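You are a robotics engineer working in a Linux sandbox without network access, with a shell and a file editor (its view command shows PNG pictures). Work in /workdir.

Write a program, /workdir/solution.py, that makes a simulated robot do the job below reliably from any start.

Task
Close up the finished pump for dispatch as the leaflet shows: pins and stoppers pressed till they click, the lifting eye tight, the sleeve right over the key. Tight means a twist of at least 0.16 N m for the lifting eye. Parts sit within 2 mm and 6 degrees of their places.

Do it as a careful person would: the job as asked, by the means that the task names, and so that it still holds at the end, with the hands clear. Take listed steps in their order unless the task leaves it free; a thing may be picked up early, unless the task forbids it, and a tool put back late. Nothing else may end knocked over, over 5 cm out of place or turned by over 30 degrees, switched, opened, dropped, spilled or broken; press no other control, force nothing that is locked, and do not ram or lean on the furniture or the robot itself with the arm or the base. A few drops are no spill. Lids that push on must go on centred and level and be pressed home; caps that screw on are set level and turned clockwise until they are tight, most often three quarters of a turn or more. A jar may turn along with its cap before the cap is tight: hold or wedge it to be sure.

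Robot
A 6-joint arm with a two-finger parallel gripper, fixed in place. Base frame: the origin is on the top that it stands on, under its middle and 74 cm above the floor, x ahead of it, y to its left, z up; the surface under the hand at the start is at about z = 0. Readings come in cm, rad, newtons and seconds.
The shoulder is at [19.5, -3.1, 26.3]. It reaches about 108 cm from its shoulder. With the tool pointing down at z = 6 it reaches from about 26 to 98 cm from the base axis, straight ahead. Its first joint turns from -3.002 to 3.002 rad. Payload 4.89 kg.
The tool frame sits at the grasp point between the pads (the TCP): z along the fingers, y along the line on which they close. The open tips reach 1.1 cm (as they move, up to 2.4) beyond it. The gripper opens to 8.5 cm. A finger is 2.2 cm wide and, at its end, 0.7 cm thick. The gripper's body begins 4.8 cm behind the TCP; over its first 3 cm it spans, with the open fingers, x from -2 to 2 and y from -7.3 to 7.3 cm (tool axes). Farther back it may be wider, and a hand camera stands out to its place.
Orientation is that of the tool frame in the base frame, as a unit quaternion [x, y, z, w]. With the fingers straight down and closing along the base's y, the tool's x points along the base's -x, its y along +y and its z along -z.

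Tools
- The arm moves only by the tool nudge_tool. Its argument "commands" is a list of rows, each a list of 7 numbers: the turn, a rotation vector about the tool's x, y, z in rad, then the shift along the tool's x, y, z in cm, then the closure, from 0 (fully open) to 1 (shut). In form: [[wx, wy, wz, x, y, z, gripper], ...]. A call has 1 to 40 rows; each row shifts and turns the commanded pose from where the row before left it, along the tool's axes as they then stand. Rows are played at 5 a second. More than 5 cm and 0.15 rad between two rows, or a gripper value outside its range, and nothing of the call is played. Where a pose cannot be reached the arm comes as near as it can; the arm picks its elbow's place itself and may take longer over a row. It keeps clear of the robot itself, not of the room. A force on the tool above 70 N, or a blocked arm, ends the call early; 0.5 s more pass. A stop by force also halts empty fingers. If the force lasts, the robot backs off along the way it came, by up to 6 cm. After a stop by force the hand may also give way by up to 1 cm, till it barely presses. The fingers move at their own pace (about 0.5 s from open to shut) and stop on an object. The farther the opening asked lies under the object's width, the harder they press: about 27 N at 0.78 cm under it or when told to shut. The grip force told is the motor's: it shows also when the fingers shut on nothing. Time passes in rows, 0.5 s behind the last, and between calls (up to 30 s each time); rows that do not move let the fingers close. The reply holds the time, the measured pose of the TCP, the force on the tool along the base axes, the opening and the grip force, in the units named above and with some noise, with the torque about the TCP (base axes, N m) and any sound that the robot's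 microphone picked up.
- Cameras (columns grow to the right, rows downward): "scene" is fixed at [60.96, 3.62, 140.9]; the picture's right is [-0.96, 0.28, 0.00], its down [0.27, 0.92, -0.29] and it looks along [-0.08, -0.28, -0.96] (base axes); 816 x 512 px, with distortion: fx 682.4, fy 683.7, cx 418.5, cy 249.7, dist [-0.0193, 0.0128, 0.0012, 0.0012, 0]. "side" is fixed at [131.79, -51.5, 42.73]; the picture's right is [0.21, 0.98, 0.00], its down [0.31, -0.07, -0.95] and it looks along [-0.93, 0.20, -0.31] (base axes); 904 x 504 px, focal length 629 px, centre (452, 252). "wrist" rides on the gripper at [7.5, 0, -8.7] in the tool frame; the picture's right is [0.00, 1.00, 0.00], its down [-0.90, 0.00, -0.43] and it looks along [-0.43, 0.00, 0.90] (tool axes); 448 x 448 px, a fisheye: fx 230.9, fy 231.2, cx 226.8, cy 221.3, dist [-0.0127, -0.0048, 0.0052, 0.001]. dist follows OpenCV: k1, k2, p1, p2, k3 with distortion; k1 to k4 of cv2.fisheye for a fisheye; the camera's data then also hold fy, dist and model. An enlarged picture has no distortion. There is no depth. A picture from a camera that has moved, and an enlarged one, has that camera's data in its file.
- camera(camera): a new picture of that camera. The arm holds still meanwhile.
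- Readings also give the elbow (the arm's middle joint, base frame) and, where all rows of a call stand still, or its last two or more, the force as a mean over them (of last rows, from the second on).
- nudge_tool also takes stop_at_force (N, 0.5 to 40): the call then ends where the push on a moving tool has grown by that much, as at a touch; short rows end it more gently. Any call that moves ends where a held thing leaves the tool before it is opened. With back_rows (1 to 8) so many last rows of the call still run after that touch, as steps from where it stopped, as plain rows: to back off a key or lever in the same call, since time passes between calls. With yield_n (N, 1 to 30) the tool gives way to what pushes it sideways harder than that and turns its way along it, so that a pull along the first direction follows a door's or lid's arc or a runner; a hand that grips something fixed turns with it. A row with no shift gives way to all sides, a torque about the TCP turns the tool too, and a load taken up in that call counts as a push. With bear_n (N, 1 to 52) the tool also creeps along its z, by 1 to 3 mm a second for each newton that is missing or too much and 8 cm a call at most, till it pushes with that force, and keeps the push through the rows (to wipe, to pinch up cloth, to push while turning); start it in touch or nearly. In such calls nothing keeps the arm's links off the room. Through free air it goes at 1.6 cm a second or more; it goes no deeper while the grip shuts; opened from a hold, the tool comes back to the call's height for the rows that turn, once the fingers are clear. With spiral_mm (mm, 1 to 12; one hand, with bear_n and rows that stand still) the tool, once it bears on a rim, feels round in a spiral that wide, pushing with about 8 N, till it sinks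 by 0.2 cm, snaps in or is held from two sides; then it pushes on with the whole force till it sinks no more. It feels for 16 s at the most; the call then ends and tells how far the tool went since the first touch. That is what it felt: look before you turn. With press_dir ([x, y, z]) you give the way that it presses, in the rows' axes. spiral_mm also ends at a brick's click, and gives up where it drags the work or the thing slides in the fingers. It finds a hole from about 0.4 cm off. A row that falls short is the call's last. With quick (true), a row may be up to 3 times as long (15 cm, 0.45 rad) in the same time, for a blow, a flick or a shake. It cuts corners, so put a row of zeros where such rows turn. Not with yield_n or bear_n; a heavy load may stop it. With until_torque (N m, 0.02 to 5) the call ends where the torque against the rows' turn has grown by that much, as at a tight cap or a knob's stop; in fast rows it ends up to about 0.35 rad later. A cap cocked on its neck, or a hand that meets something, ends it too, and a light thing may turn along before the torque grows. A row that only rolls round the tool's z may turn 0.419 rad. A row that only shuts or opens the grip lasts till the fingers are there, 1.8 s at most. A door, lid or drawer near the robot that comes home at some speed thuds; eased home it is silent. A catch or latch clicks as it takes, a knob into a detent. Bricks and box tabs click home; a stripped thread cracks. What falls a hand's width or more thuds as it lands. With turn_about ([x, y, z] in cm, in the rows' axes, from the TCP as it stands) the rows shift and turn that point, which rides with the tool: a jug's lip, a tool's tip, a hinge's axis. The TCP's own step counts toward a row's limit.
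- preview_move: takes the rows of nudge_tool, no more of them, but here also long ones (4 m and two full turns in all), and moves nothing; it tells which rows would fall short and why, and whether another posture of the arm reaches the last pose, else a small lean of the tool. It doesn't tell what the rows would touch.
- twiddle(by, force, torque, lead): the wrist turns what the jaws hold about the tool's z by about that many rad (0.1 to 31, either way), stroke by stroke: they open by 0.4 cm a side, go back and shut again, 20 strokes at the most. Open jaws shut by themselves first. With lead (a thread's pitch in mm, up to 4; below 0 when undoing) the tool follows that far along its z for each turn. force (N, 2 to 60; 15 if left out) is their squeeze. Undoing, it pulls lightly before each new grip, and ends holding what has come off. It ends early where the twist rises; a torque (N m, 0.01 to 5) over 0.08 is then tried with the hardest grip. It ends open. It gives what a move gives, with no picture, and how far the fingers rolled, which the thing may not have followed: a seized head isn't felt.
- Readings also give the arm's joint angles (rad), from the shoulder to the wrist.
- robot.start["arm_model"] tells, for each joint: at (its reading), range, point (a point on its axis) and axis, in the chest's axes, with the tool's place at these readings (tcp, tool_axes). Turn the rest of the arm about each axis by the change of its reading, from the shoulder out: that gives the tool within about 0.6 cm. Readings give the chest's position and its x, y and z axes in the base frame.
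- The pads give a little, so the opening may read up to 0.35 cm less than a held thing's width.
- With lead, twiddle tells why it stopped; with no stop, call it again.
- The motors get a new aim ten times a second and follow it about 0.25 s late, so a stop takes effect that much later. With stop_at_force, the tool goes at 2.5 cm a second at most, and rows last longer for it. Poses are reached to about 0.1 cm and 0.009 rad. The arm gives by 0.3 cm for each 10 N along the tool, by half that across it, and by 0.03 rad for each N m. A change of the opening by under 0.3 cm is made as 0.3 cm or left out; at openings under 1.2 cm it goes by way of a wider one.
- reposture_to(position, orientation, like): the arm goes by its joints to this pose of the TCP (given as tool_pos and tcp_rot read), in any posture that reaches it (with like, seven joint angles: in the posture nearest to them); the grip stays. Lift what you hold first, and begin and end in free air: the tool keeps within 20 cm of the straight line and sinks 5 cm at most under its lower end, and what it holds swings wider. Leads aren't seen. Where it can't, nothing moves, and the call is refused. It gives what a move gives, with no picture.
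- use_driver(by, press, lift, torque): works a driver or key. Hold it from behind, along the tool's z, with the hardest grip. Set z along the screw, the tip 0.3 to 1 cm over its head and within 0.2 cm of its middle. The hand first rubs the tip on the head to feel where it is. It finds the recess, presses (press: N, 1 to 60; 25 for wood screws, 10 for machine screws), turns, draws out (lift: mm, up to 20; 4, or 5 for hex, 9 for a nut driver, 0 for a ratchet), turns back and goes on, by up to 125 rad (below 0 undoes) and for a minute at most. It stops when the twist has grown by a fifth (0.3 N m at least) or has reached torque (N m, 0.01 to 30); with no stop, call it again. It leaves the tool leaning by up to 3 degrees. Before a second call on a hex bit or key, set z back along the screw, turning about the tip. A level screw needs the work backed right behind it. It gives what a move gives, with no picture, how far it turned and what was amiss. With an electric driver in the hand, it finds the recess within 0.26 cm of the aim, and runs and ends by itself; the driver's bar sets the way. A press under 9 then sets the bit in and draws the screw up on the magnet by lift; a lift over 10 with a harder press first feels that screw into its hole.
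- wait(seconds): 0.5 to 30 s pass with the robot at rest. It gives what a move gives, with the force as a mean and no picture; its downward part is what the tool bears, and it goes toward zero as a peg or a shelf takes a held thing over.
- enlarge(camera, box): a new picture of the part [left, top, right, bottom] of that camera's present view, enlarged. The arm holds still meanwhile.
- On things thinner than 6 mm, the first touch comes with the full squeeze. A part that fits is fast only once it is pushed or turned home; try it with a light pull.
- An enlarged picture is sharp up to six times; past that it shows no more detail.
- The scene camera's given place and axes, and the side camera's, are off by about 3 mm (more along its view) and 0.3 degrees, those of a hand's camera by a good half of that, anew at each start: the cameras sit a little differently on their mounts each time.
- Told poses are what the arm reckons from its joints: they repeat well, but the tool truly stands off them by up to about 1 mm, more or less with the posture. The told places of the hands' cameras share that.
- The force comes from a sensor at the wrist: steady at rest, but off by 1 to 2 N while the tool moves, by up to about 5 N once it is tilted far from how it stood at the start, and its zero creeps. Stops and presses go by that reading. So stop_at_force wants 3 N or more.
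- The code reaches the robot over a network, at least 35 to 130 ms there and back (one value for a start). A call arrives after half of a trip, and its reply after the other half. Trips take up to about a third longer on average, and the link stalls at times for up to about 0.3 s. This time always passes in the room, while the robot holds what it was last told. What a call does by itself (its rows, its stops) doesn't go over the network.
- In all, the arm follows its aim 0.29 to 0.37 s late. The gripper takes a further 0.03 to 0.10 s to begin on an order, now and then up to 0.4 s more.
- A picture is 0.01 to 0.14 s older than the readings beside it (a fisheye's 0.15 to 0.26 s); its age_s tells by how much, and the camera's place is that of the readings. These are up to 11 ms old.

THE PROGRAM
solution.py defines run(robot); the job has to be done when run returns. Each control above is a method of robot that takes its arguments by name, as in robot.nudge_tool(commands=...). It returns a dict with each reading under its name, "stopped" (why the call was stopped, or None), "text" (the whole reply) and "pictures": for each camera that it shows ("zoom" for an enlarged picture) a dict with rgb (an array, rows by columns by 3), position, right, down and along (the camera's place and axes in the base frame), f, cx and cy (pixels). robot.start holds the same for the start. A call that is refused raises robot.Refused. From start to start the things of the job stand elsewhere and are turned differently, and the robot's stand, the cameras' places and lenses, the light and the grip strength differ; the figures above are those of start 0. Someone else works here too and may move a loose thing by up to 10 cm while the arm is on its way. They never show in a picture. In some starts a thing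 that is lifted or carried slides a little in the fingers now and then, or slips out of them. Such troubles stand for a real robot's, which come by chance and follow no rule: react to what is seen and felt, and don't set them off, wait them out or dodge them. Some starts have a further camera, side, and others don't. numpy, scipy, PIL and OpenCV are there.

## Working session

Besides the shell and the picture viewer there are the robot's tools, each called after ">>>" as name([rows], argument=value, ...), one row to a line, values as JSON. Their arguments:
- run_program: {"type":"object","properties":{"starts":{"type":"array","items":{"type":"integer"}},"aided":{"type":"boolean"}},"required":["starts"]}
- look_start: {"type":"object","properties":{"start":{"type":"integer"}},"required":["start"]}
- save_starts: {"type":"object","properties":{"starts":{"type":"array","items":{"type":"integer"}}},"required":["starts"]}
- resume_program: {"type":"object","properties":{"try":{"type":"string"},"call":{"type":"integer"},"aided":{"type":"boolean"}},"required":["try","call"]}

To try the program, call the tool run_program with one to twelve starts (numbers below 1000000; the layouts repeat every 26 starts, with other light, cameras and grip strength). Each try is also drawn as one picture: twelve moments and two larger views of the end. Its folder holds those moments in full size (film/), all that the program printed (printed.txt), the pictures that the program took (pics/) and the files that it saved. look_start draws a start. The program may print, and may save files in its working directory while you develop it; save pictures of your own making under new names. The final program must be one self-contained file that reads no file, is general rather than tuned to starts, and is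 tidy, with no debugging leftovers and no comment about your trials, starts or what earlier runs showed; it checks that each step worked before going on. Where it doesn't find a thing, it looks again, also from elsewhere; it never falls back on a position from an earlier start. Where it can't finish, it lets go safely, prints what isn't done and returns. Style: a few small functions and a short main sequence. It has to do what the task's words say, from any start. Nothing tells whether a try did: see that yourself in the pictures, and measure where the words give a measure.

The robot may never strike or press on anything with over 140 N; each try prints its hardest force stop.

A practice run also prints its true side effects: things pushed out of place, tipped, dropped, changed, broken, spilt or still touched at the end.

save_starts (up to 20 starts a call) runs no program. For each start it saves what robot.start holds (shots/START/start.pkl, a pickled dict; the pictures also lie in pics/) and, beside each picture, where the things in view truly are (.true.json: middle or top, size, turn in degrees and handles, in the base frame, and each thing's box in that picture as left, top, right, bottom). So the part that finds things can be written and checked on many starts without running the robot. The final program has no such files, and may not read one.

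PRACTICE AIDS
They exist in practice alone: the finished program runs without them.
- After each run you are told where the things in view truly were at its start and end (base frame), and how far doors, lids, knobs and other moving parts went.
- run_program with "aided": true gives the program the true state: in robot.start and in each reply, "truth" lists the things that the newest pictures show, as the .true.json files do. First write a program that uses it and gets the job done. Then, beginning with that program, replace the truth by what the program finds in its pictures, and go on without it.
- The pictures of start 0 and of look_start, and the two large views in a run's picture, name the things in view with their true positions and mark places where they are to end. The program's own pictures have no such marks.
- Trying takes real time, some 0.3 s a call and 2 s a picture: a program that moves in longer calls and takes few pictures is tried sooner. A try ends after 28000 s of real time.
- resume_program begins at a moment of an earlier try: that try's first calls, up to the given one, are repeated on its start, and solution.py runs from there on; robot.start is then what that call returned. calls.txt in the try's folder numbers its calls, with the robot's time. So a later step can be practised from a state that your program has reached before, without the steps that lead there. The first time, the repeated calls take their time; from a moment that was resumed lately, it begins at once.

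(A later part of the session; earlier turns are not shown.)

```bash
cd /workdir && cat src/a_geometry* src/b_models* src/c_vision*
```

```text
"""Closes up the pump as its leaflet shows: seals, covers, pins, stoppers, eye, key and sleeve.

Things are found by fitting their outlines to pictures.  Grasps and paths are chosen against a
model of the bench and of the arm, and each part is set in by feel and then looked at.
Lengths are in cm, angles in rad and forces in N.  A pose is a 4 x 4 matrix.
"""
import itertools
import math
from contextlib import suppress
from dataclasses import dataclass, field, replace

import cv2
import numpy as np
from numpy.linalg import inv, norm
from scipy.optimize import least_squares
from scipy.sparse.csgraph import shortest_path
from scipy.spatial.transform import Rotation

X, Y, Z = np.eye(3)
PI = math.pi


class Setback(Exception):
    """A step did not work; the message tells how."""


# ---------------------------------------------------------------- geometry

def pose(place=(0, 0, 0), turn=(0, 0, 0)):
    result = np.eye(4)
    result[:3, :3] = cv2.Rodrigues(np.array(turn, float))[0]
    result[:3, 3] = place
    return result


def frame(x, z, place):
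    """The pose at place with these x and z axes."""
    return np.vstack([np.column_stack([x, np.cross(z, x), z, place]), [0, 0, 0, 1]])


def spins(count):
    """So many poses, evenly turned about z."""
    return np.array([pose(turn=2 * PI * i / count * Z) for i in range(count)])


def apply(poses, points):
    return points @ poses[..., :3, :3].swapaxes(-1, -2) + poses[..., None, :3, 3]


def unit(vectors):
    return vectors / (norm(vectors, axis=-1, keepdims=True) + 1e-12)


def turn_between(a, b):
    """The rotation vector from pose a to pose b, in a's axes."""
    return Rotation.from_matrix(a[:3, :3].T @ b[:3, :3]).as_rotvec()


def grid(reach, step):
    """Level offsets within a disc."""
    ticks = step * np.arange(-(reach // step), reach // step + 1)
    return np.array([(x, y, 0) for x in ticks for y in ticks if math.hypot(x, y) <= reach])


def loop(half_x, half_y, corner, z):
    """A closed line round a rectangle with rounded corners."""
    angles = np.arange(4)[:, None] * PI / 2 + np.linspace(0, PI / 2, 13)
    x = np.array([[1], [-1], [-1], [1]]) * (half_x - corner) + corner * np.cos(angles)
    y = np.array([[1], [1], [-1], [-1]]) * (half_y - corner) + corner * np.sin(angles)
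    points = np.column_stack([x.ravel(), y.ravel(), np.full(x.size, z)])
    return np.vstack([points, points[:1]])


def circle(radius, z, x=0.0, y=0.0):
    return loop(radius, radius, radius, z) + (x, y, 0)


@dataclass
class Block:
    """A rectangle with rounded corners, drawn out along the z of its frame."""
    half_x: float
    half_y: float
    corner: float
    bottom: float
    top: float
    at: np.ndarray = field(default_factory=pose)
    bore: float = 0.0
    bevel: float = 0.0

    def distance(self, points):
        local = apply(inv(self.at), points)
        x = abs(local[:, 0]) - self.half_x + self.corner
        y = abs(local[:, 1]) - self.half_y + self.corner
        across = np.hypot(x.clip(0), y.clip(0)) + np.maximum(x, y).clip(None, 0) - self.corner
        if self.bore:
            across = np.maximum(across, self.bore - np.hypot(local[:, 0], local[:, 1]))
        along = np.maximum(self.bottom - local[:, 2], local[:, 2] - self.top)
        return np.hypot(across.clip(0), along.clip(0)) + np.maximum(across, along).clip(None, 0)

    def lines(self):
        """The block's rims, and its upright edges as tubes: (points, tube radius) for each."""
        a, b, r, cut = self.half_x, self.half_y, self.corner, self.bevel
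        rims = [loop(a, b, r, self.bottom + cut), loop(a, b, r, self.top - cut)]
        if cut:
            rims += [loop(a - cut, b - cut, max(r - cut, 0), z) for z in (self.bottom, self.top)]
        if self.bore:
            rims += [circle(self.bore, z) for z in (self.bottom + cut, self.top - cut)]
        corners = sorted({(i * (a - r), j * (b - r)) for i in (-1, 1) for j in (-1, 1)})
        tubes = [np.array([(x, y, self.bottom + cut), (x, y, self.top - cut)]) for x, y in corners]
        return [(apply(self.at, p), 0) for p in rims] + [(apply(self.at, p), r) for p in tubes]


def rod(radius, bottom, top, **more):
    return Block(radius, radius, radius, bottom, top, **more)


class Shape:
    """Solid blocks and the lines that show in a picture; grain is the size of a telling detail."""

    def __init__(self, grain, drawn=(), plain=(), lines=(), tubes=()):
        self.grain, self.blocks = grain, [*drawn, *plain]
        corners = np.vstack([points for block in self.blocks for points, _ in block.lines()])
        self.centre = (corners.min(0) + corners.max(0)) / 2
        self.radius = norm(corners - self.centre, axis=1).max()
        self.corners = corners
        self.cores = np.reshape([b.at[:3] @ (0, 0, (b.bottom + b.top) / 2, 1) for b in self.blocks if not b.bore], (-1, 3))
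        self.skin = corners[np.unique(corners // (self.radius / 3), axis=0, return_index=True)[1]]
        strokes = [line for block in drawn for line in block.lines()]
        strokes += [(np.array(line, float), 0) for line in lines] + list(tubes)
        self.marks = np.vstack([np.empty((0, 7)), *(self.marks_along(*s) for s in strokes)])

    def marks_along(self, points, radius):
        """Evenly spaced rows of place, direction and signed tube radius along a line."""
        run = np.r_[0, np.cumsum(norm(np.diff(points, axis=0), axis=1))]
        count = max(1, round(run[-1] / min(0.35, 1.5 * self.grain)))
        stops = (np.arange(count) + 0.5) * run[-1] / count
        before, after = (np.column_stack([np.interp(stops + step, run, c) for c in points.T])
                         for step in (-0.04, 0.04))
        marks = np.hstack([(before + after) / 2, unit(after - before)])
        return np.vstack([np.c_[marks, np.full(count, r)] for r in sorted({radius, -radius})])


@dataclass(eq=False)
class Thing:
    """A shape at a pose."""
    name: str
    shape: Shape
    pose: np.ndarray

    @property
    def centre(self):
        return apply(self.pose, self.shape.centre[None])[0]

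    def at(self, new_pose):
        return Thing(self.name, self.shape, new_pose)


def distances(things, points, limit):
    """How far each point is from the nearest thing, up to limit; negative inside."""
    flat = points.reshape(-1, 3)
    result = np.full(len(flat), float(limit))
    low, high = flat.min(0, initial=np.inf), flat.max(0, initial=-np.inf)
    for thing in things:
        centre, reach = thing.centre, thing.shape.radius + limit
        if norm(centre - centre.clip(low, high)) < reach:
            near = np.flatnonzero(((flat - centre) ** 2).sum(1) < reach ** 2)
            local = (flat[near] - thing.pose[:3, 3]) @ thing.pose[:3, :3]
            for block in thing.shape.blocks:
                result[near] = np.minimum(result[near], block.distance(local))
    return result.reshape(points.shape[:-1])


def first_hit(start, end, things):
    """Where the line from start to end first meets one of the things; its end if it meets none."""
    points = np.linspace(start, end, 200)
    return points[[*np.flatnonzero(distances(things, points, 1) < 0), -1][0]]


# ---------------------------------------------------------------- the things of the job
# A part's frame lies in the face on which it is seated, with z pointing out of its seat.

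TOP = 13.2                                            # the pump's upper faces
KEYWAY, SMALL_PORT, BOSS, LARGE_PORT, VENTS = -13.25, -4.85, 0.75, 7.15, 13.55    # along its x
LARGE_HOLES = [(x, y) for x in (-1.8, 1.8) for y in (-3.5, 3.5)]
SMALL_HOLES = [(0, -2.9), (0, 2.9)]
PIN_HOLES = ([(LARGE_PORT + x, y) for x, y in LARGE_HOLES]
             + [(SMALL_PORT + x, y) for x, y in SMALL_HOLES])
STOPPER_HOLES = [(VENTS, -2.1), (VENTS, 2.1)]
RACK_HOLES = [(x, y) for x in (-5.7, -1.9, 1.9) for y in (-2, 2)]
AXLE = pose(6.2 * Z, PI / 2 * Y)                      # z runs along the shaft
EYE_RING = pose(2.2 * Z, PI / 2 * Y)
BOARD = pose(-9.65 * Y, math.radians(62) * X)         # the leaflet's leaning face


def pump_shape():
    large, small, boss, vents = (pose(x * X) for x in (LARGE_PORT, SMALL_PORT, BOSS, VENTS))
    discs = [(2, -10.92), (3.98, -9.85), (5.78, -9.37), (5.78, -8.35)]
    return Shape(
        0.35,
        drawn=[rod(1.5, -15.82, -10.9, at=AXLE, bevel=0.1)],
        plain=[rod(1.95, -10.9, -9.9, at=AXLE), rod(3.9, -9.9, -9.3, at=AXLE),
               rod(5.75, -9.35, -8.3, at=AXLE), rod(5.3, -8.3, 15.8, at=AXLE),
               Block(2.95, 4.74, 0.8, 7, TOP, large, bore=2.5), rod(1.52, 9, TOP, at=boss),
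               Block(2.35, 4.04, 0.8, 7, TOP, small, bore=1.8),
               Block(1.35, 3.55, 0.8, 9, TOP - 0.1, vents),
               *(Block(1.5, 5.9, 0, 0, 2, pose(x * X)) for x in (-6.5, 11))],
        lines=[apply(large, loop(2.95, 4.74, 0.8, TOP)), apply(small, loop(2.35, 4.04, 0.8, TOP)),
               apply(vents, loop(1.35, 3.55, 0.8, TOP - 0.1)), loop(2.05, 0.55, 0, 7.6) + KEYWAY * X,
               circle(2.5, TOP, LARGE_PORT), circle(1.78, TOP - 0.5, LARGE_PORT),
               circle(1.8, TOP, SMALL_PORT), circle(1.08, TOP - 0.5, SMALL_PORT),
               circle(1.52, TOP, BOSS), circle(0.49, TOP, BOSS),
               *(circle(0.44, TOP, *hole) for hole in PIN_HOLES),
               *(circle(0.68, TOP - 0.1, *hole) for hole in STOPPER_HOLES),
               *(apply(AXLE, circle(*disc)) for disc in discs)])


def leaflet_shape():
    rows = [[(-20, v, 0), (20, v, 0)] for v in (1, 14.2, 27.3)]
    columns = [[(u, 1, 0), (u, 27.3, 0)] for u in range(-20, 21, 8)]
    return Shape(0.45, plain=[Block(21, 15, 0, -1, 0, BOARD @ pose(15 * Y)),
                              Block(21, 3, 0, 0, 18, pose(7 * Y))],
                 lines=[apply(BOARD, np.array(line)) for line in rows + columns])


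def seal_shape(radius, **more):
    return Shape(0.1, [rod(radius, 0.05, 0.42, bore=radius - 0.55, **more)])


def cover_shape(half_x, half_y, spigot, holes):
    return Shape(0.15, [Block(half_x, half_y, 0.8, 0, 0.5, bevel=0.07), rod(1, 0.35, 2.1, bevel=0.15)],
                 [rod(spigot, -0.8, 0)],
                 [circle(spigot - 0.1, -0.8), *(circle(0.43, z, *hole) for hole in holes for z in (0, 0.43))],
                 [(np.outer([-0.7, 0], Z), spigot)])


def plug_shape(head, high, shank, long, cut):
    """A head on a shank, each given by its radius and length, and cut back at its free end."""
    return Shape(0.08, [rod(head, 0, high - cut)],
                 [rod(head - cut, 0, high), rod(shank, cut - long, 0), rod(shank - cut, -long, 0)],
                 [circle(head - cut, high), circle(shank - cut, -long)],
                 [(np.outer([cut - long, 0], Z), shank)])


def eye_shape():
    """Its ring looks the same whichever way the shank points, and so is only dotted."""
    dots = apply(EYE_RING @ spins(18), np.array([(1.45, -0.05, 0), (1.45, 0.05, 0)]))
    return Shape(0.1, [rod(0.46, -1.25, 0), rod(1.2, 0, 0.3)],
                 [rod(1.8, -0.3, 0.3, at=EYE_RING, bore=1.15), rod(0.98, 0.3, 0.5), rod(0.75, 0.3, 0.7)],
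                 [circle(0.75, 0.7)], [(dot, 0.43) for dot in dots])


def sleeve_shape():
    blocks, corners = [], spins(16)[np.arange(1, 18, 2) % 16, :3, 0] / math.cos(PI / 8)
    lines = [circle(2.2, 0), *([2.5 * corner + 0.1 * Z, 2.5 * corner + 6.2 * Z] for corner in corners[:8])]
    for flat, cut in ((2.5, 0.1), (2.4, 0)):          # the body, and its ends within their bevels
        blocks += [Block(flat, flat * math.tan(PI / 8), 0, cut, 6.3 - cut, at) for at in spins(8)[:4]]
        lines += [flat * corners + z * Z for z in (cut, 6.3 - cut)]
    return Shape(0.15, plain=blocks, lines=lines)


MOUTH = Shape(0.15, plain=[rod(2.2, 0, 0.1)], lines=[circle(2.2, 0)])       # the sleeve's open end
SHAPES = {
    'pump': pump_shape(),
    'leaflet': leaflet_shape(),
    'rest': Shape(0.2, [Block(8.5, 3, 0.2, 0, 0.35), Block(0.75, 2.7, 0, 0, 1.35, pose(-5.2 * X)),
                        Block(0.7, 2, 0, 0, 1.35, pose(1.2 * X)),
                        Block(1.4, 0.45, 0, 0, 1.35, pose(6.2 * X))]),
    'rack': Shape(0.2, [Block(7.7, 3.8, 0.2, 0, 2.1)],
                  lines=[circle(0.44, 2.1, *hole) for hole in [*RACK_HOLES, (5.7, 0)]]),
    'large seal': seal_shape(2.4),
    'small seal': seal_shape(1.7),
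    'large cover': cover_shape(2.8, 4.6, 1.7, LARGE_HOLES),
    'small cover': cover_shape(2.2, 3.9, 1.0, SMALL_HOLES),
    'pin': plug_shape(0.7, 1.2, 0.375, 1.6, 0.14),
    'stopper': plug_shape(0.98, 1.4, 0.64, 0.8, 0.1),
    'eye': eye_shape(),
    'key': Shape(0.1, [Block(2, 0.5, 0.2, 0, 0.9, bevel=0.05)]),
    'sleeve': sleeve_shape(),
}


# ---------------------------------------------------------------- fitting outlines to pictures

def blurred(numbers, blur):
    real, imag = (cv2.GaussianBlur(np.float32(p), (0, 0), blur) for p in (numbers.real, numbers.imag))
    return real + 1j * imag


class Picture:
    """An undistorted picture and its camera's pose (x to the right, y down, z ahead)."""

    def __init__(self, shot, camera_pose, screens=()):
        self.pose, self.focal, self.middle = camera_pose, shot['f'], np.array([shot['cx'], shot['cy']])
        self.rgb = shot['rgb'].astype(np.float32)
        self.smooth, self.size = cv2.GaussianBlur(self.rgb, (0, 0), 0.8), np.array(self.rgb.shape[1::-1])
        self.screens = list(screens)                  # parts of the robot that hide things
        self.fields = {}

    @property
    def eye(self):
        return self.pose[:3, 3]

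    def project(self, points):
        local = (points - self.eye) @ self.pose[:3, :3]
        return self.middle + self.focal * local[..., :2] / local[..., 2:].clip(1e-3)

    def shows(self, points, border=3):
        pixels = self.project(points)
        return ((pixels > border) & (pixels < self.size - border)).all(-1)

    def place_of(self, pixels, height):
        """The points at this height that these pixels show."""
        rays = np.c_[(pixels - self.middle) / self.focal, np.ones(len(pixels))] @ self.pose[:3, :3].T
        return self.eye + rays * (height - self.eye[2]) / rays[:, 2:].clip(None, -1e-3)

    def pixels_per_cm(self, place):
        return self.focal / max((place - self.eye) @ self.pose[:3, 2], 1)

    def scale(self, height=1):
        """Pixels to the cm for what the picture's middle shows at this height."""
        return self.pixels_per_cm(self.place_of(self.size[None] / 2, height)[0])

    def colour(self, points):
        """The logarithms of red, green and blue that are typical of these points."""
        column, row = self.project(points).clip(0, self.size - 1).astype(int).T
        return np.median(np.log(self.smooth[row, column] + 10), 0)

    def hidden(self, points, things):
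        """Which points lie behind the things or behind the robot's own parts."""
        steps = np.r_[0.1 * 1.45 ** np.arange(8), np.arange(2, 24, 0.7)]
        rays = points[:, None] + unit(self.eye - points)[:, None] * steps[:, None]
        return distances([*things, *self.screens], rays, 0).min(1) < -0.02

    def edge_field(self, blur):
        """For each pixel the edge's direction as a doubled angle, near length 1 where it is clear."""
        blur = 0.8 * 1.2 ** max(0, round(math.log(blur / 0.8, 1.2)))
        if blur not in self.fields:
            smooth = cv2.GaussianBlur(np.log(self.rgb + 20), (0, 0), blur)
            slope = cv2.Sobel(smooth, -1, 1, 0) + 1j * cv2.Sobel(smooth, -1, 0, 1)
            doubled = blurred((slope ** 2).sum(2), 0.6 * blur) * (blur / 8) ** 2
            faint = max(0.012 ** 2, 4 * np.median(abs(doubled[::4, ::4])))
            self.fields[blur] = np.pad((doubled / (abs(doubled) + faint))[1:-1, 1:-1], 1)
        return self.fields[blur]


def outline(things, picture, screens=(), most=1000):
    """The visible bits of the things' outlines, each as two points close together."""
    bits = []
    for thing in things:
        marks = thing.shape.marks[::1 + len(thing.shape.marks) // most]
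        points, along = apply(thing.pose, marks[:, :3]), marks[:, 3:6] @ thing.pose[:3, :3].T
        points += marks[:, 6:] * unit(np.cross(along, picture.eye - points))
        bits.append(np.stack([points - 0.01 * along, points + 0.01 * along], 1))
    bits = np.concatenate(bits)
    return bits[~picture.hidden(bits.mean(1), [*things, *screens])]


def shown(bits, picture):
    return bits[picture.shows(bits[:, 0])]


def normals_of(pixel_pairs):
    """Each bit's normal in the picture, and how much it counts, foreshortened as it is."""
    along = pixel_pairs[:, 1] - pixel_pairs[:, 0]
    lengths = norm(along, axis=1)
    return unit(along[:, ::-1] * (-1, 1)), lengths / lengths.max(initial=1e-9)


def agreement(bits, picture, edges, offsets=np.zeros((1, 3))):
    """How well the outline, moved by each offset, follows the edges, taking its weakest direction."""
    normals, weights = normals_of(picture.project(bits))
    pixels = picture.project(bits[:, 0] + offsets[:, None]).clip(0, picture.size - 1).astype(int)
    follows = (edges[pixels[..., 1], pixels[..., 0]] * (normals @ (1, -1j)) ** 2).real
    shares = weights[:, None] * (0.05 + (normals @ spins(12)[:6, :2, 0].T) ** 2)
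    return (follows @ shares / (shares.sum(0) + 1)).min(1)


def placed(thing, picture, offsets, blur, screens=()):
    """The thing, moved by the offset with which it follows the picture's edges best: (match, thing)."""
    edges = picture.edge_field(blur * picture.pixels_per_cm(thing.centre))
    scores = agreement(outline([thing], picture, screens, 200), picture, edges, offsets)
    return scores.max(), thing.at(pose(offsets[scores.argmax()]) @ thing.pose)


def surest(sightings):
    return max(sightings, key=lambda sighting: sighting[0])


def distinct(sightings):
    """The things of these (match, thing), the surest first, leaving out repeats."""
    things = []
    for _, thing in sorted(sightings, key=lambda sighting: -sighting[0]):
        if all(norm(thing.centre - other.centre) > thing.shape.radius for other in things if other.name == thing.name):
            things.append(thing)
    return things


def search(guesses, picture, offsets, blur, screens=()):
    """Of these alike things, each moved by any of the offsets, the one that fits best."""
    return surest(placed(guess, picture, offsets, blur, screens) for guess in guesses)[1]


def nearest_edges(picture, pixel_pairs, reach):
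    """For each bit of outline the clearest edge within reach pixels: place, normal and weight."""
    middles, (normals, weights) = pixel_pairs.mean(1), normals_of(pixel_pairs)
    steps = np.arange(-reach - 1, reach + 1.01, 0.5)
    path = (middles[:, None] + steps[:, None] * normals[:, None] - 0.5).astype(np.float32)
    colours = cv2.remap(picture.smooth, path, None, cv2.INTER_LINEAR, borderMode=cv2.BORDER_REPLICATE)
    slope = norm(colours[:, 2:] - colours[:, :-2], axis=2)
    left, here, right, steps = slope[:, :-2], slope[:, 1:-1], slope[:, 2:], steps[2:-2]
    peaks = (here >= left) * (here >= right) * here
    best = np.arange(len(peaks)), (peaks * np.exp(-0.7 * (steps / reach) ** 2)).argmax(1)
    between = (left - right)[best] / (2 * (left - 2 * here + right)[best] - 1e-6)
    offsets = steps[best[1]] + 0.5 * between.clip(-1, 1)
    return middles + offsets[:, None] * normals, normals, weights * ((peaks[best] - 2) / 8).clip(0, 1)


def align(things, pictures, pivot, slack, reach, screens=()):
    """The motion that fits the things, as one body, to the pictures, from up to reach away.

    slack holds the likely errors: shift and turn in the pivot's axes.
    """
    basis = np.diag(slack)[np.array(slack) > 0]
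    views = [(p, shown(outline(things, p, screens), p)) for p in pictures]
    views = [(p, bits) for p, bits in views if len(bits) > 5]

    def motion(amounts):
        return pivot @ pose(*np.split(amounts @ basis, 2)) @ inv(pivot)

    def drawn(amounts):
        return [picture.project(apply(motion(amounts), bits)) for picture, bits in views]

    amounts = np.zeros(len(basis))
    first = reach * pictures[0].pixels_per_cm(pivot[:3, 3])
    for pixels in np.geomspace(max(first, 2), 2, 6) if views else ():
        found = [nearest_edges(p, pairs, pixels) for (p, _), pairs in zip(views, drawn(amounts))]
        places, normals, weights = map(np.concatenate, zip(*found))
        weights *= min(1, 12 * len(views) / (weights.sum() + 1e-9))        # their errors go together
        trials = amounts + np.vstack([0 * amounts, 0.01 * np.eye(len(basis))])
        misses = np.array([((np.concatenate(drawn(t)).mean(1) - places) * normals).sum(1) for t in trials])
        slopes, change = (misses[1:] - misses[0]) / 0.01, 0 * amounts
        for sharpness in range(2, 10):
            left = (misses[0] + change @ slopes) / max(0.7, pixels / sharpness)
            weighted = slopes * weights / (1 + left ** 2) ** 2
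            change = -np.linalg.solve(weighted @ slopes.T + np.eye(len(basis)),
                                      weighted @ misses[0] + amounts)
        amounts = amounts + change
    return motion(amounts)


def match(thing, picture, screens=()):
    """How surely the picture shows the thing just where it is taken to be: 0 to 1."""
    blur = 0.4 * thing.shape.grain * picture.pixels_per_cm(thing.centre)
    bits, unscreened = (shown(outline([thing], picture, hiding), picture) for hiding in (screens, ()))
    seen = min(1, 1.6 * len(bits) / (len(unscreened) + 1))
    return seen * agreement(bits, picture, picture.edge_field(blur))[0]


def refined(thing, picture, pivot, slack, reach, screens=()):
    """The thing, aligned with the picture: (match, thing)."""
    thing = thing.at(align([thing], [picture], pivot, slack, reach, screens) @ thing.pose)
    return match(thing, picture, screens), thing


def agreed(thing, pictures, pivot, slack, reach, screens):
    """The thing, aligned with all the pictures at once: (mean match, thing).

    Each picture may show it a little off, since the arm is not exactly where it reckons to be.
    """
    thing = thing.at(align([thing], pictures, pivot, slack, reach, screens) @ thing.pose)
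    fits = [refined(thing, picture, pivot, [0.1, 0.1, 0.1, 0, 0, 0], 0.25, screens) for picture in pictures]
    return np.mean([score for score, _ in fits]), thing


def best_of(guesses, picture, reach, screens=()):
    """The best of these guesses, slid and turned on its support to fit the picture: (match, thing)."""
    fits, grain = [], guesses[0].shape.grain
    for blur in (grain, 0.4 * grain):
        thing = search(guesses, picture, grid(reach, 2 * blur), blur, screens)
        slack = [3 * grain, 3 * grain, 0.01, 0, 0, 0.15]
        fits.append(refined(thing, picture, pose(thing.centre), slack, 3 * blur, screens))
        guesses, reach = [fits[0][1]], 4 * grain
        if fits[0][0] < 0.15:
            break
    return surest(fits)


# ---------------------------------------------------------------- where to try an outline

def tinted(hue, spread):
    """A cue for this hue (0 is red, blue a quarter turn on), against the bench's grey."""
    def cue(picture, scale):
        logs = np.log(cv2.blur(picture.rgb, (3, 3)) + 10)
        red, green, blue = np.moveaxis(logs - np.percentile(logs[::4, ::4], 70, axis=(0, 1)), 2, 0)
        tint = red - green + 1j * (blue - green)
        return (abs(tint) > 0.3) & (abs(np.angle(tint * np.exp(-1j * hue))) < spread)
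    return cue


def speck(sign, contrast, level):
    """A cue for what is narrow, and lighter (sign 1) or darker (-1) than the bench round it."""
    def cue(picture, scale):
        logs = np.log(cv2.GaussianBlur(sign * (sign * picture.rgb).min(2), (0, 0), 0.1 * scale) + 10)
        logs = sign * (logs - np.percentile(logs[::4, ::4], 60))
        disc = cv2.getStructuringElement(cv2.MORPH_ELLIPSE, (int(1.2 * scale) * 2 + 1,) * 2)
        return (cv2.morphologyEx(logs, cv2.MORPH_TOPHAT, disc) > contrast) & (logs > level)
    return cue


RED, ORANGE, YELLOW, BLUE = tinted(0, 0.35), tinted(-0.72, 0.3), tinted(-1.4, 0.35), tinted(2, 0.5)
PALE, DARK = speck(1, 0.08, -0.2), speck(-1, 0.25, 0.2)


def shiny(picture, scale):
    return PALE(picture, scale) | DARK(picture, scale)


def blue_areas(picture):
    return cv2.morphologyEx(np.uint8(BLUE(picture, 1)), cv2.MORPH_CLOSE, np.ones((7, 7)))


def blue_islet(picture, scale):
    """A cue for small blue areas that lie wholly in the picture, as no part of a bin does."""
    _, labels, boxes, _ = cv2.connectedComponentsWithStats(blue_areas(picture))
    within = ((boxes[:, :2] > 0) & (boxes[:, :2] + boxes[:, 2:4] < picture.size)).all(1)
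    return (within & (boxes[:, 4] < 300 * scale ** 2))[labels]


def detailed(picture, scale):
    """A cue for where edges of several directions lie close together."""
    edges = picture.edge_field(1)
    return 2 * (cv2.GaussianBlur(abs(edges), (0, 0), 4) - abs(blurred(edges, 4)))


def spots(picture, shape, cue, height):
    """Places where the cue suggests a thing of this shape's size, the likeliest first."""
    scale = picture.scale(height)
    shrink = max(1, shape.radius * scale / 10)
    signs = cv2.resize(np.float32(cue(picture, scale)), None, fx=1 / shrink, fy=1 / shrink,
                       interpolation=cv2.INTER_AREA)
    signs, pixels = cv2.GaussianBlur(signs, (0, 0), 4), []
    while signs.max() > 0.2:
        pixels.append(cv2.minMaxLoc(signs)[3])
        cv2.circle(signs, pixels[-1], 9, 0, -1)
    return picture.place_of((np.reshape(pixels, (-1, 2)) + 0.5) * shrink, height)
```

```bash
cd /workdir && cat src/d_body* src/e_arm* src/f_parts*
```

```text
# ---------------------------------------------------------------- the robot's body

SHOULDER = np.array([6.0, 0.0, 26.3])
UPPER_ARM, FOREARM, SIDESTEP, WRIST, HAND = 42.5, 39.2, 13.4, 10.0, 24.2
JOINT_RANGE = np.array([[-2.9, -1.6, 0.16, -1.1, 0.35, -3.0], [2.9, 1.9, 2.76, 4.7, 2.79, 3.0]])
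BRUSH = 0.35                      # how far a finger may nudge a neighbour aside, if it must
HAND_CAMERA = frame(Y, unit(np.array([-0.43, 0, 0.903])), (7.5, 0, -8.7))
STAND = Thing('stand', Shape(1, plain=[Block(14.5, 17.7, 0, 6, 10.7, pose((0.75, -4.5, 0))),
                                       rod(11.5, 0, 10), rod(3, 10, 120, at=pose((-10, -16.5, 0)))]),
              pose())


def links(angles):
    """For rows of joint angles: tool poses, the arm's left, and its elbow, knuckle and wrist."""
    q = angles.T[:, :, None]
    out = np.cos(q[0]) * X + np.sin(q[0]) * Y
    left = np.cross(Z, out)

    def lean(angle):
        return np.sin(angle) * out + np.cos(angle) * Z

    elbow = SHOULDER + UPPER_ARM * lean(q[1])
    knuckle = elbow + FOREARM * lean(q[1] + q[2])
    pitch = q[1] + q[2] - q[3]
    ahead = lean(pitch + PI / 2)
    wrist = knuckle + SIDESTEP * left + WRIST * ahead
    z = np.cos(q[4]) * left - np.sin(q[4]) * lean(pitch)
    x = -np.cos(q[5]) * ahead - np.sin(q[5]) * np.cross(z, ahead)
    tool = np.tile(np.eye(4), (len(z), 1, 1))
    tool[:, :3] = np.stack([x, np.cross(z, x), z, wrist + HAND * z], 2)
    return tool, left, elbow, knuckle, wrist


@np.errstate(invalid='ignore')
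def joints(tool):
    """Joint angles for tool poses, in the posture with the elbow up; NaN where out of reach."""
    tool = np.reshape(tool, (-1, 4, 4))
    x, z = tool[:, :3, 0], tool[:, :3, 2]
    wrist = tool[:, :3, 3] - HAND * z - SHOULDER
    base = np.arctan2(wrist[:, 1], wrist[:, 0]) - np.arcsin(SIDESTEP / norm(wrist[:, :2], axis=1))
    out = np.outer(np.cos(base), X) + np.outer(np.sin(base), Y)
    pitch = np.arctan2(-(z * out).sum(1), -z[:, 2])
    ahead = np.cos(pitch)[:, None] * out - np.outer(np.sin(pitch), Z)
    knuckle = wrist - WRIST * ahead
    far, high = (knuckle * out).sum(1), knuckle[:, 2]
    elbow = np.arccos((far ** 2 + high ** 2 - UPPER_ARM ** 2 - FOREARM ** 2) / (2 * UPPER_ARM * FOREARM))
    shoulder = np.arctan2(far, high) - np.angle(UPPER_ARM + FOREARM * np.exp(1j * elbow))
    sway = np.arccos((z * np.cross(Z, out)).sum(1))
    roll = np.arctan2(-(x * np.cross(z, ahead)).sum(1), -(x * ahead).sum(1))
    return np.column_stack([base, shoulder, elbow, shoulder + elbow - pitch, sway, roll])


def tip_reach(opening):
    """How far the fingertips reach beyond the tool point."""
    return 1.1 + 5.71 * (math.sqrt(1 - (opening / 11.42 - 0.1028) ** 2) - 0.7668)


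def hand_balls(opening, held=None):
    """Balls (x, y, z, radius) that cover the hand, and what it holds, in the tool's frame."""
    tip, shut, inner = tip_reach(max(opening - 1, 0)), 1 - opening / 8.5, opening / 2
    knuckle = np.array([6.2 - 0.7 * shut ** 2, 2.35 * shut - 8.75])
    finger = [(x * (0.8 if y > 1 else 1.1), inner + y, tip - back, 0) for x in (-1, -0.33, 0.33, 1)
              for y, back in ((0, 0), (0.7, 0), (1.35, 0.4), (0, 1), (0.6, 0.8), (1.35, 1.3), (0, 2), (1.35, 2.3))]
    finger += [(x, *yz, 1.0) for x in (-0.6, 0.6)
               for yz in np.linspace((inner + 2.5, tip - 5.1), knuckle, 4)]
    finger += [(x, *yz, 0.9) for x in (-1.2, 1.2)
               for yz in np.linspace((inner + 0.8, tip - 4.4), (1.5, -7.7), 3)]
    finger += [(0, 2, -6.8, 2.2), (-4.2, 0.5, -8.6, 1.9), (-4.2, 0.5, -11, 1.9)]
    body = [(8.2, 0, -9.5, 2.4), (5.5, 0, -11, 2), *((0, 0, -back, 4.4) for back in range(11, 29, 3))]
    load = [(*point, 0.2) for point in apply(held.pose, held.shape.skin)] if held else []
    return np.array([*finger, *(np.array(finger) * (1, -1, 1, 1)), *body, *load])


def fingers(tool, opening):
    """The two fingers and the palm as a thing that hides what is behind it."""
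    tip = tip_reach(opening)
    blocks = [Block(half_x, thick, 0, -12, tip - back, pose(side * (opening / 2 + thick) * Y))
              for half_x, thick, back in ((1.2, 0.7, -0.05), (2, 1.6, 3.5)) for side in (-1, 1)]
    return Thing('fingers', Shape(1, plain=[*blocks, Block(2, 7.3, 0, -20, -4.8)]), tool)


def rod_distances(points, start, end):
    """From points (pose, ball, 3) to one line for each pose."""
    way, offsets = (end - start)[:, None], points - np.reshape(start, (-1, 1, 3))
    share = ((offsets * way).sum(2) / (way ** 2).sum(2)).clip(0, 1)
    return norm(offsets - share[..., None] * way, axis=2)


def gaps(angles, hand, things):
    """For each row of joint angles, each ball's gap to the things, to the bench and to the arm."""
    tool, left, elbow, knuckle, wrist = links(angles)
    bend, side = knuckle + SIDESTEP * left, 13.8 * left
    outer = np.concatenate([np.linspace(knuckle - left, bend + left, 5, axis=1),
                            np.linspace(bend, wrist, 3, axis=1)[:, 1:]], 1)
    inner = np.concatenate([np.linspace(elbow, knuckle, 9, axis=1)[:, :-1],
                            np.linspace(elbow, SHOULDER + 0 * side, 7, axis=1)[:, :-2] + side[:, None]], 1)
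    balls = np.concatenate([apply(tool, hand[:, :3]), outer, inner], 1)
    radii = np.r_[hand[:, 3], [5] * 7, [6] * 13]
    bulky = np.flatnonzero(radii[:-13] > 0.5)
    to_arm = [rod_distances(balls[:, bulky], start, end) - radius for start, end, radius in (
        (SHOULDER - 16 * Z, SHOULDER + 0 * side, 10.5), (SHOULDER, SHOULDER + 1.09 * side, 10.5),
        (SHOULDER + side, elbow + side, 7.5))]
    to_forearm = rod_distances(balls[:, bulky], elbow, knuckle) - 6 + 99 * (bulky >= len(hand))
    housings = 1.8 * (np.arange(len(radii)) >= len(hand))
    return (distances(things, balls, 10) - radii - housings, balls[..., 2] - radii,
            np.min([*to_arm, to_forearm], 0) - radii[bulky])


def crowding(tools, hand, things):
    """For each tool pose, how awkward it is for the arm; infinite where it can't be taken."""
    angles = joints(tools)
    spare = np.minimum(angles - JOINT_RANGE[0], JOINT_RANGE[1] - angles)
    fit = np.flatnonzero((spare > 0).all(1))
    cost = np.full(len(angles), np.inf)
    if len(fit):
        to_things, to_bench, to_arm = gaps(angles[fit], hand, things)
        bulk = np.r_[hand[:, 3].clip(0, 1), np.ones(to_things.shape[1] - len(hand))]
        nearest = np.minimum(to_things, to_bench)
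        clear = (nearest > -BRUSH * (bulk == 0)).all(1) & (to_arm.min(1) > 0)
        cost[fit] = np.where(clear, 0, np.inf) + (
            np.exp(-to_things.clip(0) / 0.35) @ bulk ** 0.5 + np.exp(-to_bench.clip(0) / 0.35) @ bulk
            + 20 * (0.08 - nearest.min(1)).clip(0) + 4 * (1.2 - to_things[:, len(hand):].min(1)).clip(0)
            + 3 * np.exp(-to_arm.min(1).clip(0) / 1.5) + np.exp(-spare[fit] / 0.12).sum(1))
    return cost.reshape(np.shape(tools)[:-2])


# ---------------------------------------------------------------- paths

def raised(tool, up, back=0.0):
    return pose(up * Z) @ tool @ pose(-back * Z)


def sweep(start, end):
    """Joint angles from start to end, about a row of commands apart."""
    tools = links(np.linspace(start, end, 9))[0]
    steps = [max(norm(b[:3, 3] - a[:3, 3]) / 4.4, norm(turn_between(a, b)) / 0.135)
             for a, b in zip(tools, tools[1:])]
    return np.linspace(start, end, math.ceil(8 * max(steps)) + 2)


def stopovers(start, goal):
    """Joint angles through which a path may lead: above and behind its ends, and high up."""
    ends = joints([start, goal])
    between = links(np.linspace(*ends, 5))[0]
    tools = [raised(tool, up, back) for tool in (start, goal)
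             for up, back in ((4, 0), (0, 6), (9, 0), (9, 9), (16, 0), (0, 16), (28, 0))]
    tools += [raised(tool, up) for tool in between[1:4] for up in (7, 14, 24)]
    aloft = [(q[0], shoulder, 1.65 - shoulder, 1.65, PI / 2, q[5])
             for q in np.linspace(*ends, 3) for shoulder in (0.0, 0.3)]
    angles = np.vstack([joints(tools), aloft])
    return np.vstack([ends, angles[((angles > JOINT_RANGE[0]) & (angles < JOINT_RANGE[1])).all(1)]])


def clear_order(nodes, hand, things, needed):
    """The shortest chain of joint angles from the first node to the second that keeps these gaps."""
    lengths = 0.1 + norm((nodes[:, None] - nodes) * (1.3, 1.5, 1, 0.6, 0.6, 0.3), axis=2)
    checked = set()
    while (before := shortest_path(lengths, indices=0, return_predecessors=True)[1])[1] >= 0:
        order = [1]
        while order[0]:
            order.insert(0, before[order[0]])
        unchecked = set(zip(order, order[1:])) - checked
        if not unchecked:
            return nodes[order]
        for a, b in unchecked:
            angles = np.linspace(nodes[a], nodes[b], 2 * len(sweep(nodes[a], nodes[b])))
            if all(gap.min() > least for gap, least in zip(gaps(angles, hand, things), needed)):
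                checked.add((a, b))
            else:
                lengths[a, b] = lengths[b, a] = 0
    return None


def route(start, goal, hand, things):
    """Tool poses that lead from start to goal clear of everything."""
    nodes = stopovers(start, goal)
    if np.isnan(nodes).any():
        raise Setback('a place is out of reach')
    spare = np.column_stack([gap.min(1) for gap in gaps(nodes, hand, things)])
    for wanted in ((1.6, 5, 2), (0.6, 1, 0.5)):       # gaps to things, to the bench and to the arm
        needed = np.minimum(wanted, spare[:2].min(0) - 0.15)
        chain = clear_order(nodes[(spare > needed).all(1)], hand, things, needed)
        if chain is not None:
            return [tool for a, b in zip(chain, chain[1:]) for tool in links(sweep(a, b))[0]]
    raise Setback('there is no clear way')


# ---------------------------------------------------------------- working the robot

GIVE = 0.03                       # how far the arm gives for each newton


class Arm:
    """The robot's controls, with its last readings and the corrections for its cameras."""

    def __init__(self, robot):
        self.robot, self.closure, self.clicked = robot, 0.0, False
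        self.held = self.hold = None                  # a part in the tool's frame, and how it is held
        self.grasp = pose()                           # the last grasp that was aimed at
        self.mount_error, self.scene_error = pose(), pose()
        self.note(robot.start)
        self.aim = self.pose                          # the commanded pose

    def note(self, reply):
        self.pose = pose(reply['tool_pos'], Rotation.from_quat(reply['tcp_rot']).as_rotvec())
        self.force, self.torque = np.array(reply.get('mean force', reply['ft_force'])), np.array(reply['torque'])  #DEV
        self.opening, self.squeeze = reply['gripper_width'], reply['gripper_force']
        self.stopped, self.text = reply.get('stopped'), reply.get('text', '')
        self.clicked |= 'snap' in self.text or 'click' in self.text
        for line in self.text.split('\n'):  #DEV
            if line.startswith('heard') and 'snap' not in line or 'left the tool' in line: note('HEARD', line[:90])  #DEV

    def is_holding(self):
        if self.held is None:
            return False
        if not self.hold.soft:
            return abs(self.opening - self.hold.width) < 0.22 + 0.06 * self.hold.width
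        for _ in range(3):                            # a ring's push is faint, and may be missed once
            if 0.35 < self.squeeze < 15:
                return True
            self.send([np.zeros(6)])
        return False

    def send(self, rows, **options):
        commands = [[*map(float, row), self.closure] for row in rows]
        self.note(self.robot.nudge_tool(commands=commands, **options))

    def play(self, tools, step=4.6, **options):
        """Goes through these poses; returns whether it got through them all."""
        rows, here = [], frame(self.aim[:3, 0], self.aim[:3, 2], self.pose[:3, 3])
        for tool in tools:
            turn, shift = turn_between(here, tool), tool[:3, 3] - here[:3, 3]
            count = max(1, math.ceil(max(norm(turn) / 0.145, norm(shift) / step)))
            rows += [[*turn / count, *shift @ (here @ pose(turn=turn * i / count))[:3, :3] / count]
                     for i in range(count)]
            self.aim = here = tool
        for first in range(0, len(rows), 39):
            self.send([*rows[first:first + 39], np.zeros(6)], **options)
            if self.stopped or 'out of reach' in self.text:
                self.aim = self.pose
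                return False
        return True

    def move(self, *tools):
        if not self.play(tools):
            raise Setback(f'the arm was stopped: {self.stopped or "out of reach"}')

    def settle(self, tool):
        """Goes to this pose, and corrects once if it is missed."""
        self.move(tool)
        if norm(tool[:3, 3] - self.pose[:3, 3]) > 0.04:
            self.move(tool)

    def travel(self, goal, things):
        self.move(*route(self.pose, goal, hand_balls(self.opening, self.held), things))

    def feel(self, goal, force, step=0.1):
        """Goes straight on until the push has grown by force; returns how far it is from the goal."""
        way = unit(goal[:3, 3] - self.pose[:3, 3])
        self.play([goal], step, stop_at_force=force)
        return (goal[:3, 3] - self.pose[:3, 3]) @ way

    def bear(self, way, force, rows, **options):
        """Keeps pushing in this direction for so many rows."""
        self.send(np.zeros((rows, 6)), bear_n=force, press_dir=(way @ self.pose[:3, :3]).tolist(), **options)
        self.aim = self.pose

    def grip(self, opening):
        self.closure = float(np.clip(1 - opening / 8.5, 0, 1))
        self.send([np.zeros(6)])

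    def enlarge(self, camera, middle, half_height):
        size = np.array(self.robot.start['pictures'][camera]['rgb'].shape[1::-1])
        half = size / 2 * np.clip(2 * half_height / size[1], 1 / 6, 1)
        middle = np.clip(middle, half, size - half)
        box = [*map(float, middle - half), *map(float, middle + half)]
        shot = self.robot.enlarge(camera=camera, box=box)['pictures']['zoom']
        return shot, frame(shot['right'], shot['along'], shot['position'])

    def scene_picture(self, place=np.zeros(3), reach=1000):
        """A picture from the scene camera of what lies within reach of place."""
        lens = self.robot.start['pictures']['scene']
        whole = Picture(lens, self.scene_error @ frame(lens['right'], lens['along'], lens['position']))
        shot, told = self.enlarge('scene', whole.project(place), reach * whole.pixels_per_cm(place))
        return Picture(shot, self.scene_error @ told)

    def hand_picture(self, place, reach):
        """A picture from the hand's camera of what lies within reach of place."""
        lens = self.robot.start['pictures']['wrist']
        way = apply(inv(self.pose @ HAND_CAMERA), place[None])[0]
        middle = (lens['cx'], lens['cy']) + lens['f'] * unit(way[:2]) * math.acos(unit(way)[2])
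        shot, told = self.enlarge('wrist', middle, lens['f'] * min(0.8, math.atan(reach / norm(way))))
        return Picture(shot, told @ self.mount_error, [fingers(self.pose, self.opening)])


# ---------------------------------------------------------------- how the parts lie and are handled

@dataclass(eq=False)
class Hold:
    """A way to take a part: the point between the pads and the lines along which they may close."""
    height: float                 # of that point, on the part's z
    axes: list
    width: float
    bite: float                   # how far the pads reach down past that point
    soft: bool = False
    risk: float = 0.0             # a cost for taking it so
    firm: bool = True             # false if it only serves to bring the part within better reach
    under: bool = False           # true if the fingers come from the part's underside
    aside: float = 0.0            # how far off the pads' middle the part lies, to spare a neighbour
    nudge: float = 0.0            # how far the fingers shift the part along their line, out of a corner
    rise: float = 3.0             # how far the hand rises as it draws back; 0 under an overhang

    @property
    def wide(self):
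        return self.width + (0.5 if self.soft else 0.9)

    @property
    def shut(self):
        return 0.7 * self.width if self.soft else 0.9 * self.width - 0.8

    @property
    def gripped(self):
        """The opening while the part is held."""
        return self.shut if self.soft else self.width


@dataclass
class Kind:
    cue: callable                 # what gives it away in a picture
    sure: float                   # the least match that counts as a sighting
    rests: list                   # turns in which it can lie on the bench, the handiest first
    fold: int = 1                 # how often it looks the same in a turn about its z
    holds: list = ()
    perches: list = ()            # (holder, place) where it may stand ready
    entry: float = 0.0            # how deep it goes into its seat
    caught: float = 0.0           # within this distance from home it has passed the seat's rim
    astray: tuple = (0, 0)        # how far sideways and outward it may stand and still be brought home
    rim: float = 0.0              # how high the seat's surroundings stand
    short: tuple = (0, 0)         # how far from home it may be let go: least, most
    push: float = 0.0             # the force with which the fingers set it in
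    leans: list = ()              # turns in which it may be let go, to tip over into a handier rest
    tip: float = 180              # degrees by which it can be tipped before its looks repeat


ROUND = 24
UPRIGHT, LYING, UPTURNED = 0 * Y, PI / 2 * Y, PI * Y
ALL_ROUND = list(spins(ROUND)[:, :3, 1])


def slanted(axes, degrees):
    """These axes, raised and lowered toward the part's z."""
    angle = math.radians(degrees)
    return [math.cos(angle) * axis + side * math.sin(angle) * Z for axis in axes for side in (-1, 1)]


def seal_kind(width, perch):
    holds = [Hold(0.25, ALL_ROUND, width, bite, soft=True, risk=risk) for bite, risk in ((0.55, 0), (0.15, 8))]
    return Kind(DARK, 0.7, [UPRIGHT], ROUND, holds, [('rest', (perch, 0, 1.4))],
                entry=0.5, caught=0.5, astray=(2, 0.6), rim=0.5, short=(0.5, 1.15), tip=90)


def cover_kind(spigot, lean):
    holds = [Hold(1.4, ALL_ROUND, 2, 0.65), Hold(-0.4, [Y, -Y], spigot, 0.3, firm=False, under=True)]
    return Kind(RED, 0.65, [UPRIGHT, math.radians(lean) * Y, UPTURNED], 2, holds,
                entry=0.8, caught=0.3, push=8, leans=[PI / 3 * Y])


KINDS = {                         # in the order of the search: the eye's ring could pass for a seal
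    'rack': Kind(blue_islet, 0.62, [UPRIGHT], tip=0),
    'rest': Kind(blue_islet, 0.45, [UPRIGHT], tip=0),
    'large cover': cover_kind(3.4, 139.4),
    'small cover': cover_kind(2, 128.3),
    'sleeve': Kind(ORANGE, 0.55, [LYING, UPRIGHT], 8,
                   [Hold(3.15, ALL_ROUND[::3], 5, 1), Hold(3.15, [Z, -Z], 6.3, 0.5, firm=False)],
                   entry=5.9, caught=0.5, push=8),
    'stopper': Kind(YELLOW, 0.55, [UPRIGHT, LYING, UPTURNED], ROUND, [Hold(0.8, ALL_ROUND, 1.96, 0.55)],
                    entry=0.8, caught=0.62, astray=(0.3, 0.72), short=(0, 0.45), push=10, leans=[2 * PI / 3 * Y]),
    'eye': Kind(shiny, 0.42, [math.radians(102) * Y], 2,
                [Hold(3.3, [X, -X], 0.88, 1), Hold(2.2, [Y, -Y], 3.8, 0.66),
                 Hold(2.2, slanted([Y, -Y], 25), 3.8, 0.66, firm=False),
                 Hold(-1.4, [Y, -Y], 0.92, 0.9, risk=3, firm=False),
                 Hold(1.4, [Z, -Z, *slanted([Y, -Y], 70)], 5.3, 0.85, risk=6, firm=False)],
                [('rack', (5.7, 0, 2.2))], entry=1.3, caught=1.1, astray=(0.3, 1.4), short=(0.8, 1), push=7),
    'large seal': seal_kind(4.8, -5.2),
    'small seal': seal_kind(3.4, 1.2),
    'key': Kind(DARK, 0.55, [UPRIGHT, PI / 2 * X], 2, [Hold(0.65, [Y, -Y], 1, 0.32), Hold(0.65, [X, -X], 4, 0.32)],
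                [('rest', (6.2, 0, 1.4))], entry=0.45, caught=0.2, rim=0.3, short=(0, 0.15), push=10,
                leans=[PI / 6 * X], tip=90),
    'pin': Kind(PALE, 0.5, [LYING, UPTURNED], ROUND,
                [Hold(0.65, ALL_ROUND, 1.4, 0.5), Hold(0.9, ALL_ROUND, 1.4, 0.5, risk=1),
                 Hold(0.6, slanted(ALL_ROUND, 22), 1.6, 0.5, risk=1, firm=False),
                 Hold(-0.2, [Z, -Z, *slanted(ALL_ROUND, 70)], 2.85, 0.5, firm=False)],
                [('rack', (*hole, 2.1)) for hole in RACK_HOLES],
                entry=1.6, caught=0.95, astray=(0.3, 1.05), short=(0, 0.85), push=10, leans=[2 * PI / 3 * Y]),
}


def resting(name, turn):
    """The pose of a part that lies on the bench, turned so, with its middle over the origin."""
    shape, turned = SHAPES[name], pose(turn=turn)
    middle = apply(turned, shape.centre[None])[0]
    return pose((-middle[0], -middle[1], -apply(turned, shape.corners)[:, 2].min())) @ turned


def ways_to_lie(name, turns):
    return [resting(name, turn) @ spin for turn in turns for spin in spins(KINDS[name].fold if turn.any() else 1)]


def attitudes(name, tip):
    """Poses about a thing's middle, tipped by this angle, in ways that are some 15 degrees apart."""
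    return [swing @ pose(turn=tip * Y) @ spin @ pose(-SHAPES[name].centre)
            for swing in spins(max(1, round(ROUND * math.sin(tip))))
            for spin in spins(ROUND)[:ROUND // KINDS[name].fold]]


def settled(part):
    """The part as it comes to lie when it is let go on the bench, tipping as little as it can."""
    lies = spins(72)[:, None] @ np.array(ways_to_lie(part.name, KINDS[part.name].rests))
    lies = lies.reshape(-1, 4, 4)
    return part.at(pose(part.centre * (1, 1, 0)) @ lies[norm((lies - part.pose)[:, :3, :3], axis=(1, 2)).argmin()])


@dataclass(eq=False)
class Seat:
    """Where a part belongs, in the pump's frame, and in how many turns about z it fits there."""
    name: str
    pose: np.ndarray
    fold: int


SEATS = [
    Seat('large seal', pose((LARGE_PORT, 0, TOP - 0.5)), ROUND),
    Seat('small seal', pose((SMALL_PORT, 0, TOP - 0.5)), ROUND),
    Seat('large cover', pose((LARGE_PORT, 0, TOP)), 2),
    Seat('small cover', pose((SMALL_PORT, 0, TOP)), 2),
    *(Seat('pin', pose((*hole, TOP + 0.5)), ROUND) for hole in PIN_HOLES),
    *(Seat('stopper', pose((*hole, TOP - 0.1)), ROUND) for hole in STOPPER_HOLES),
    Seat('eye', pose((BOSS, 0, TOP)), ROUND),
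    Seat('key', pose((KEYWAY, 0, 7.3)), 2),
    Seat('sleeve', pose((-9.95, 0, 6.2), -PI / 2 * Y), 8),
]
```

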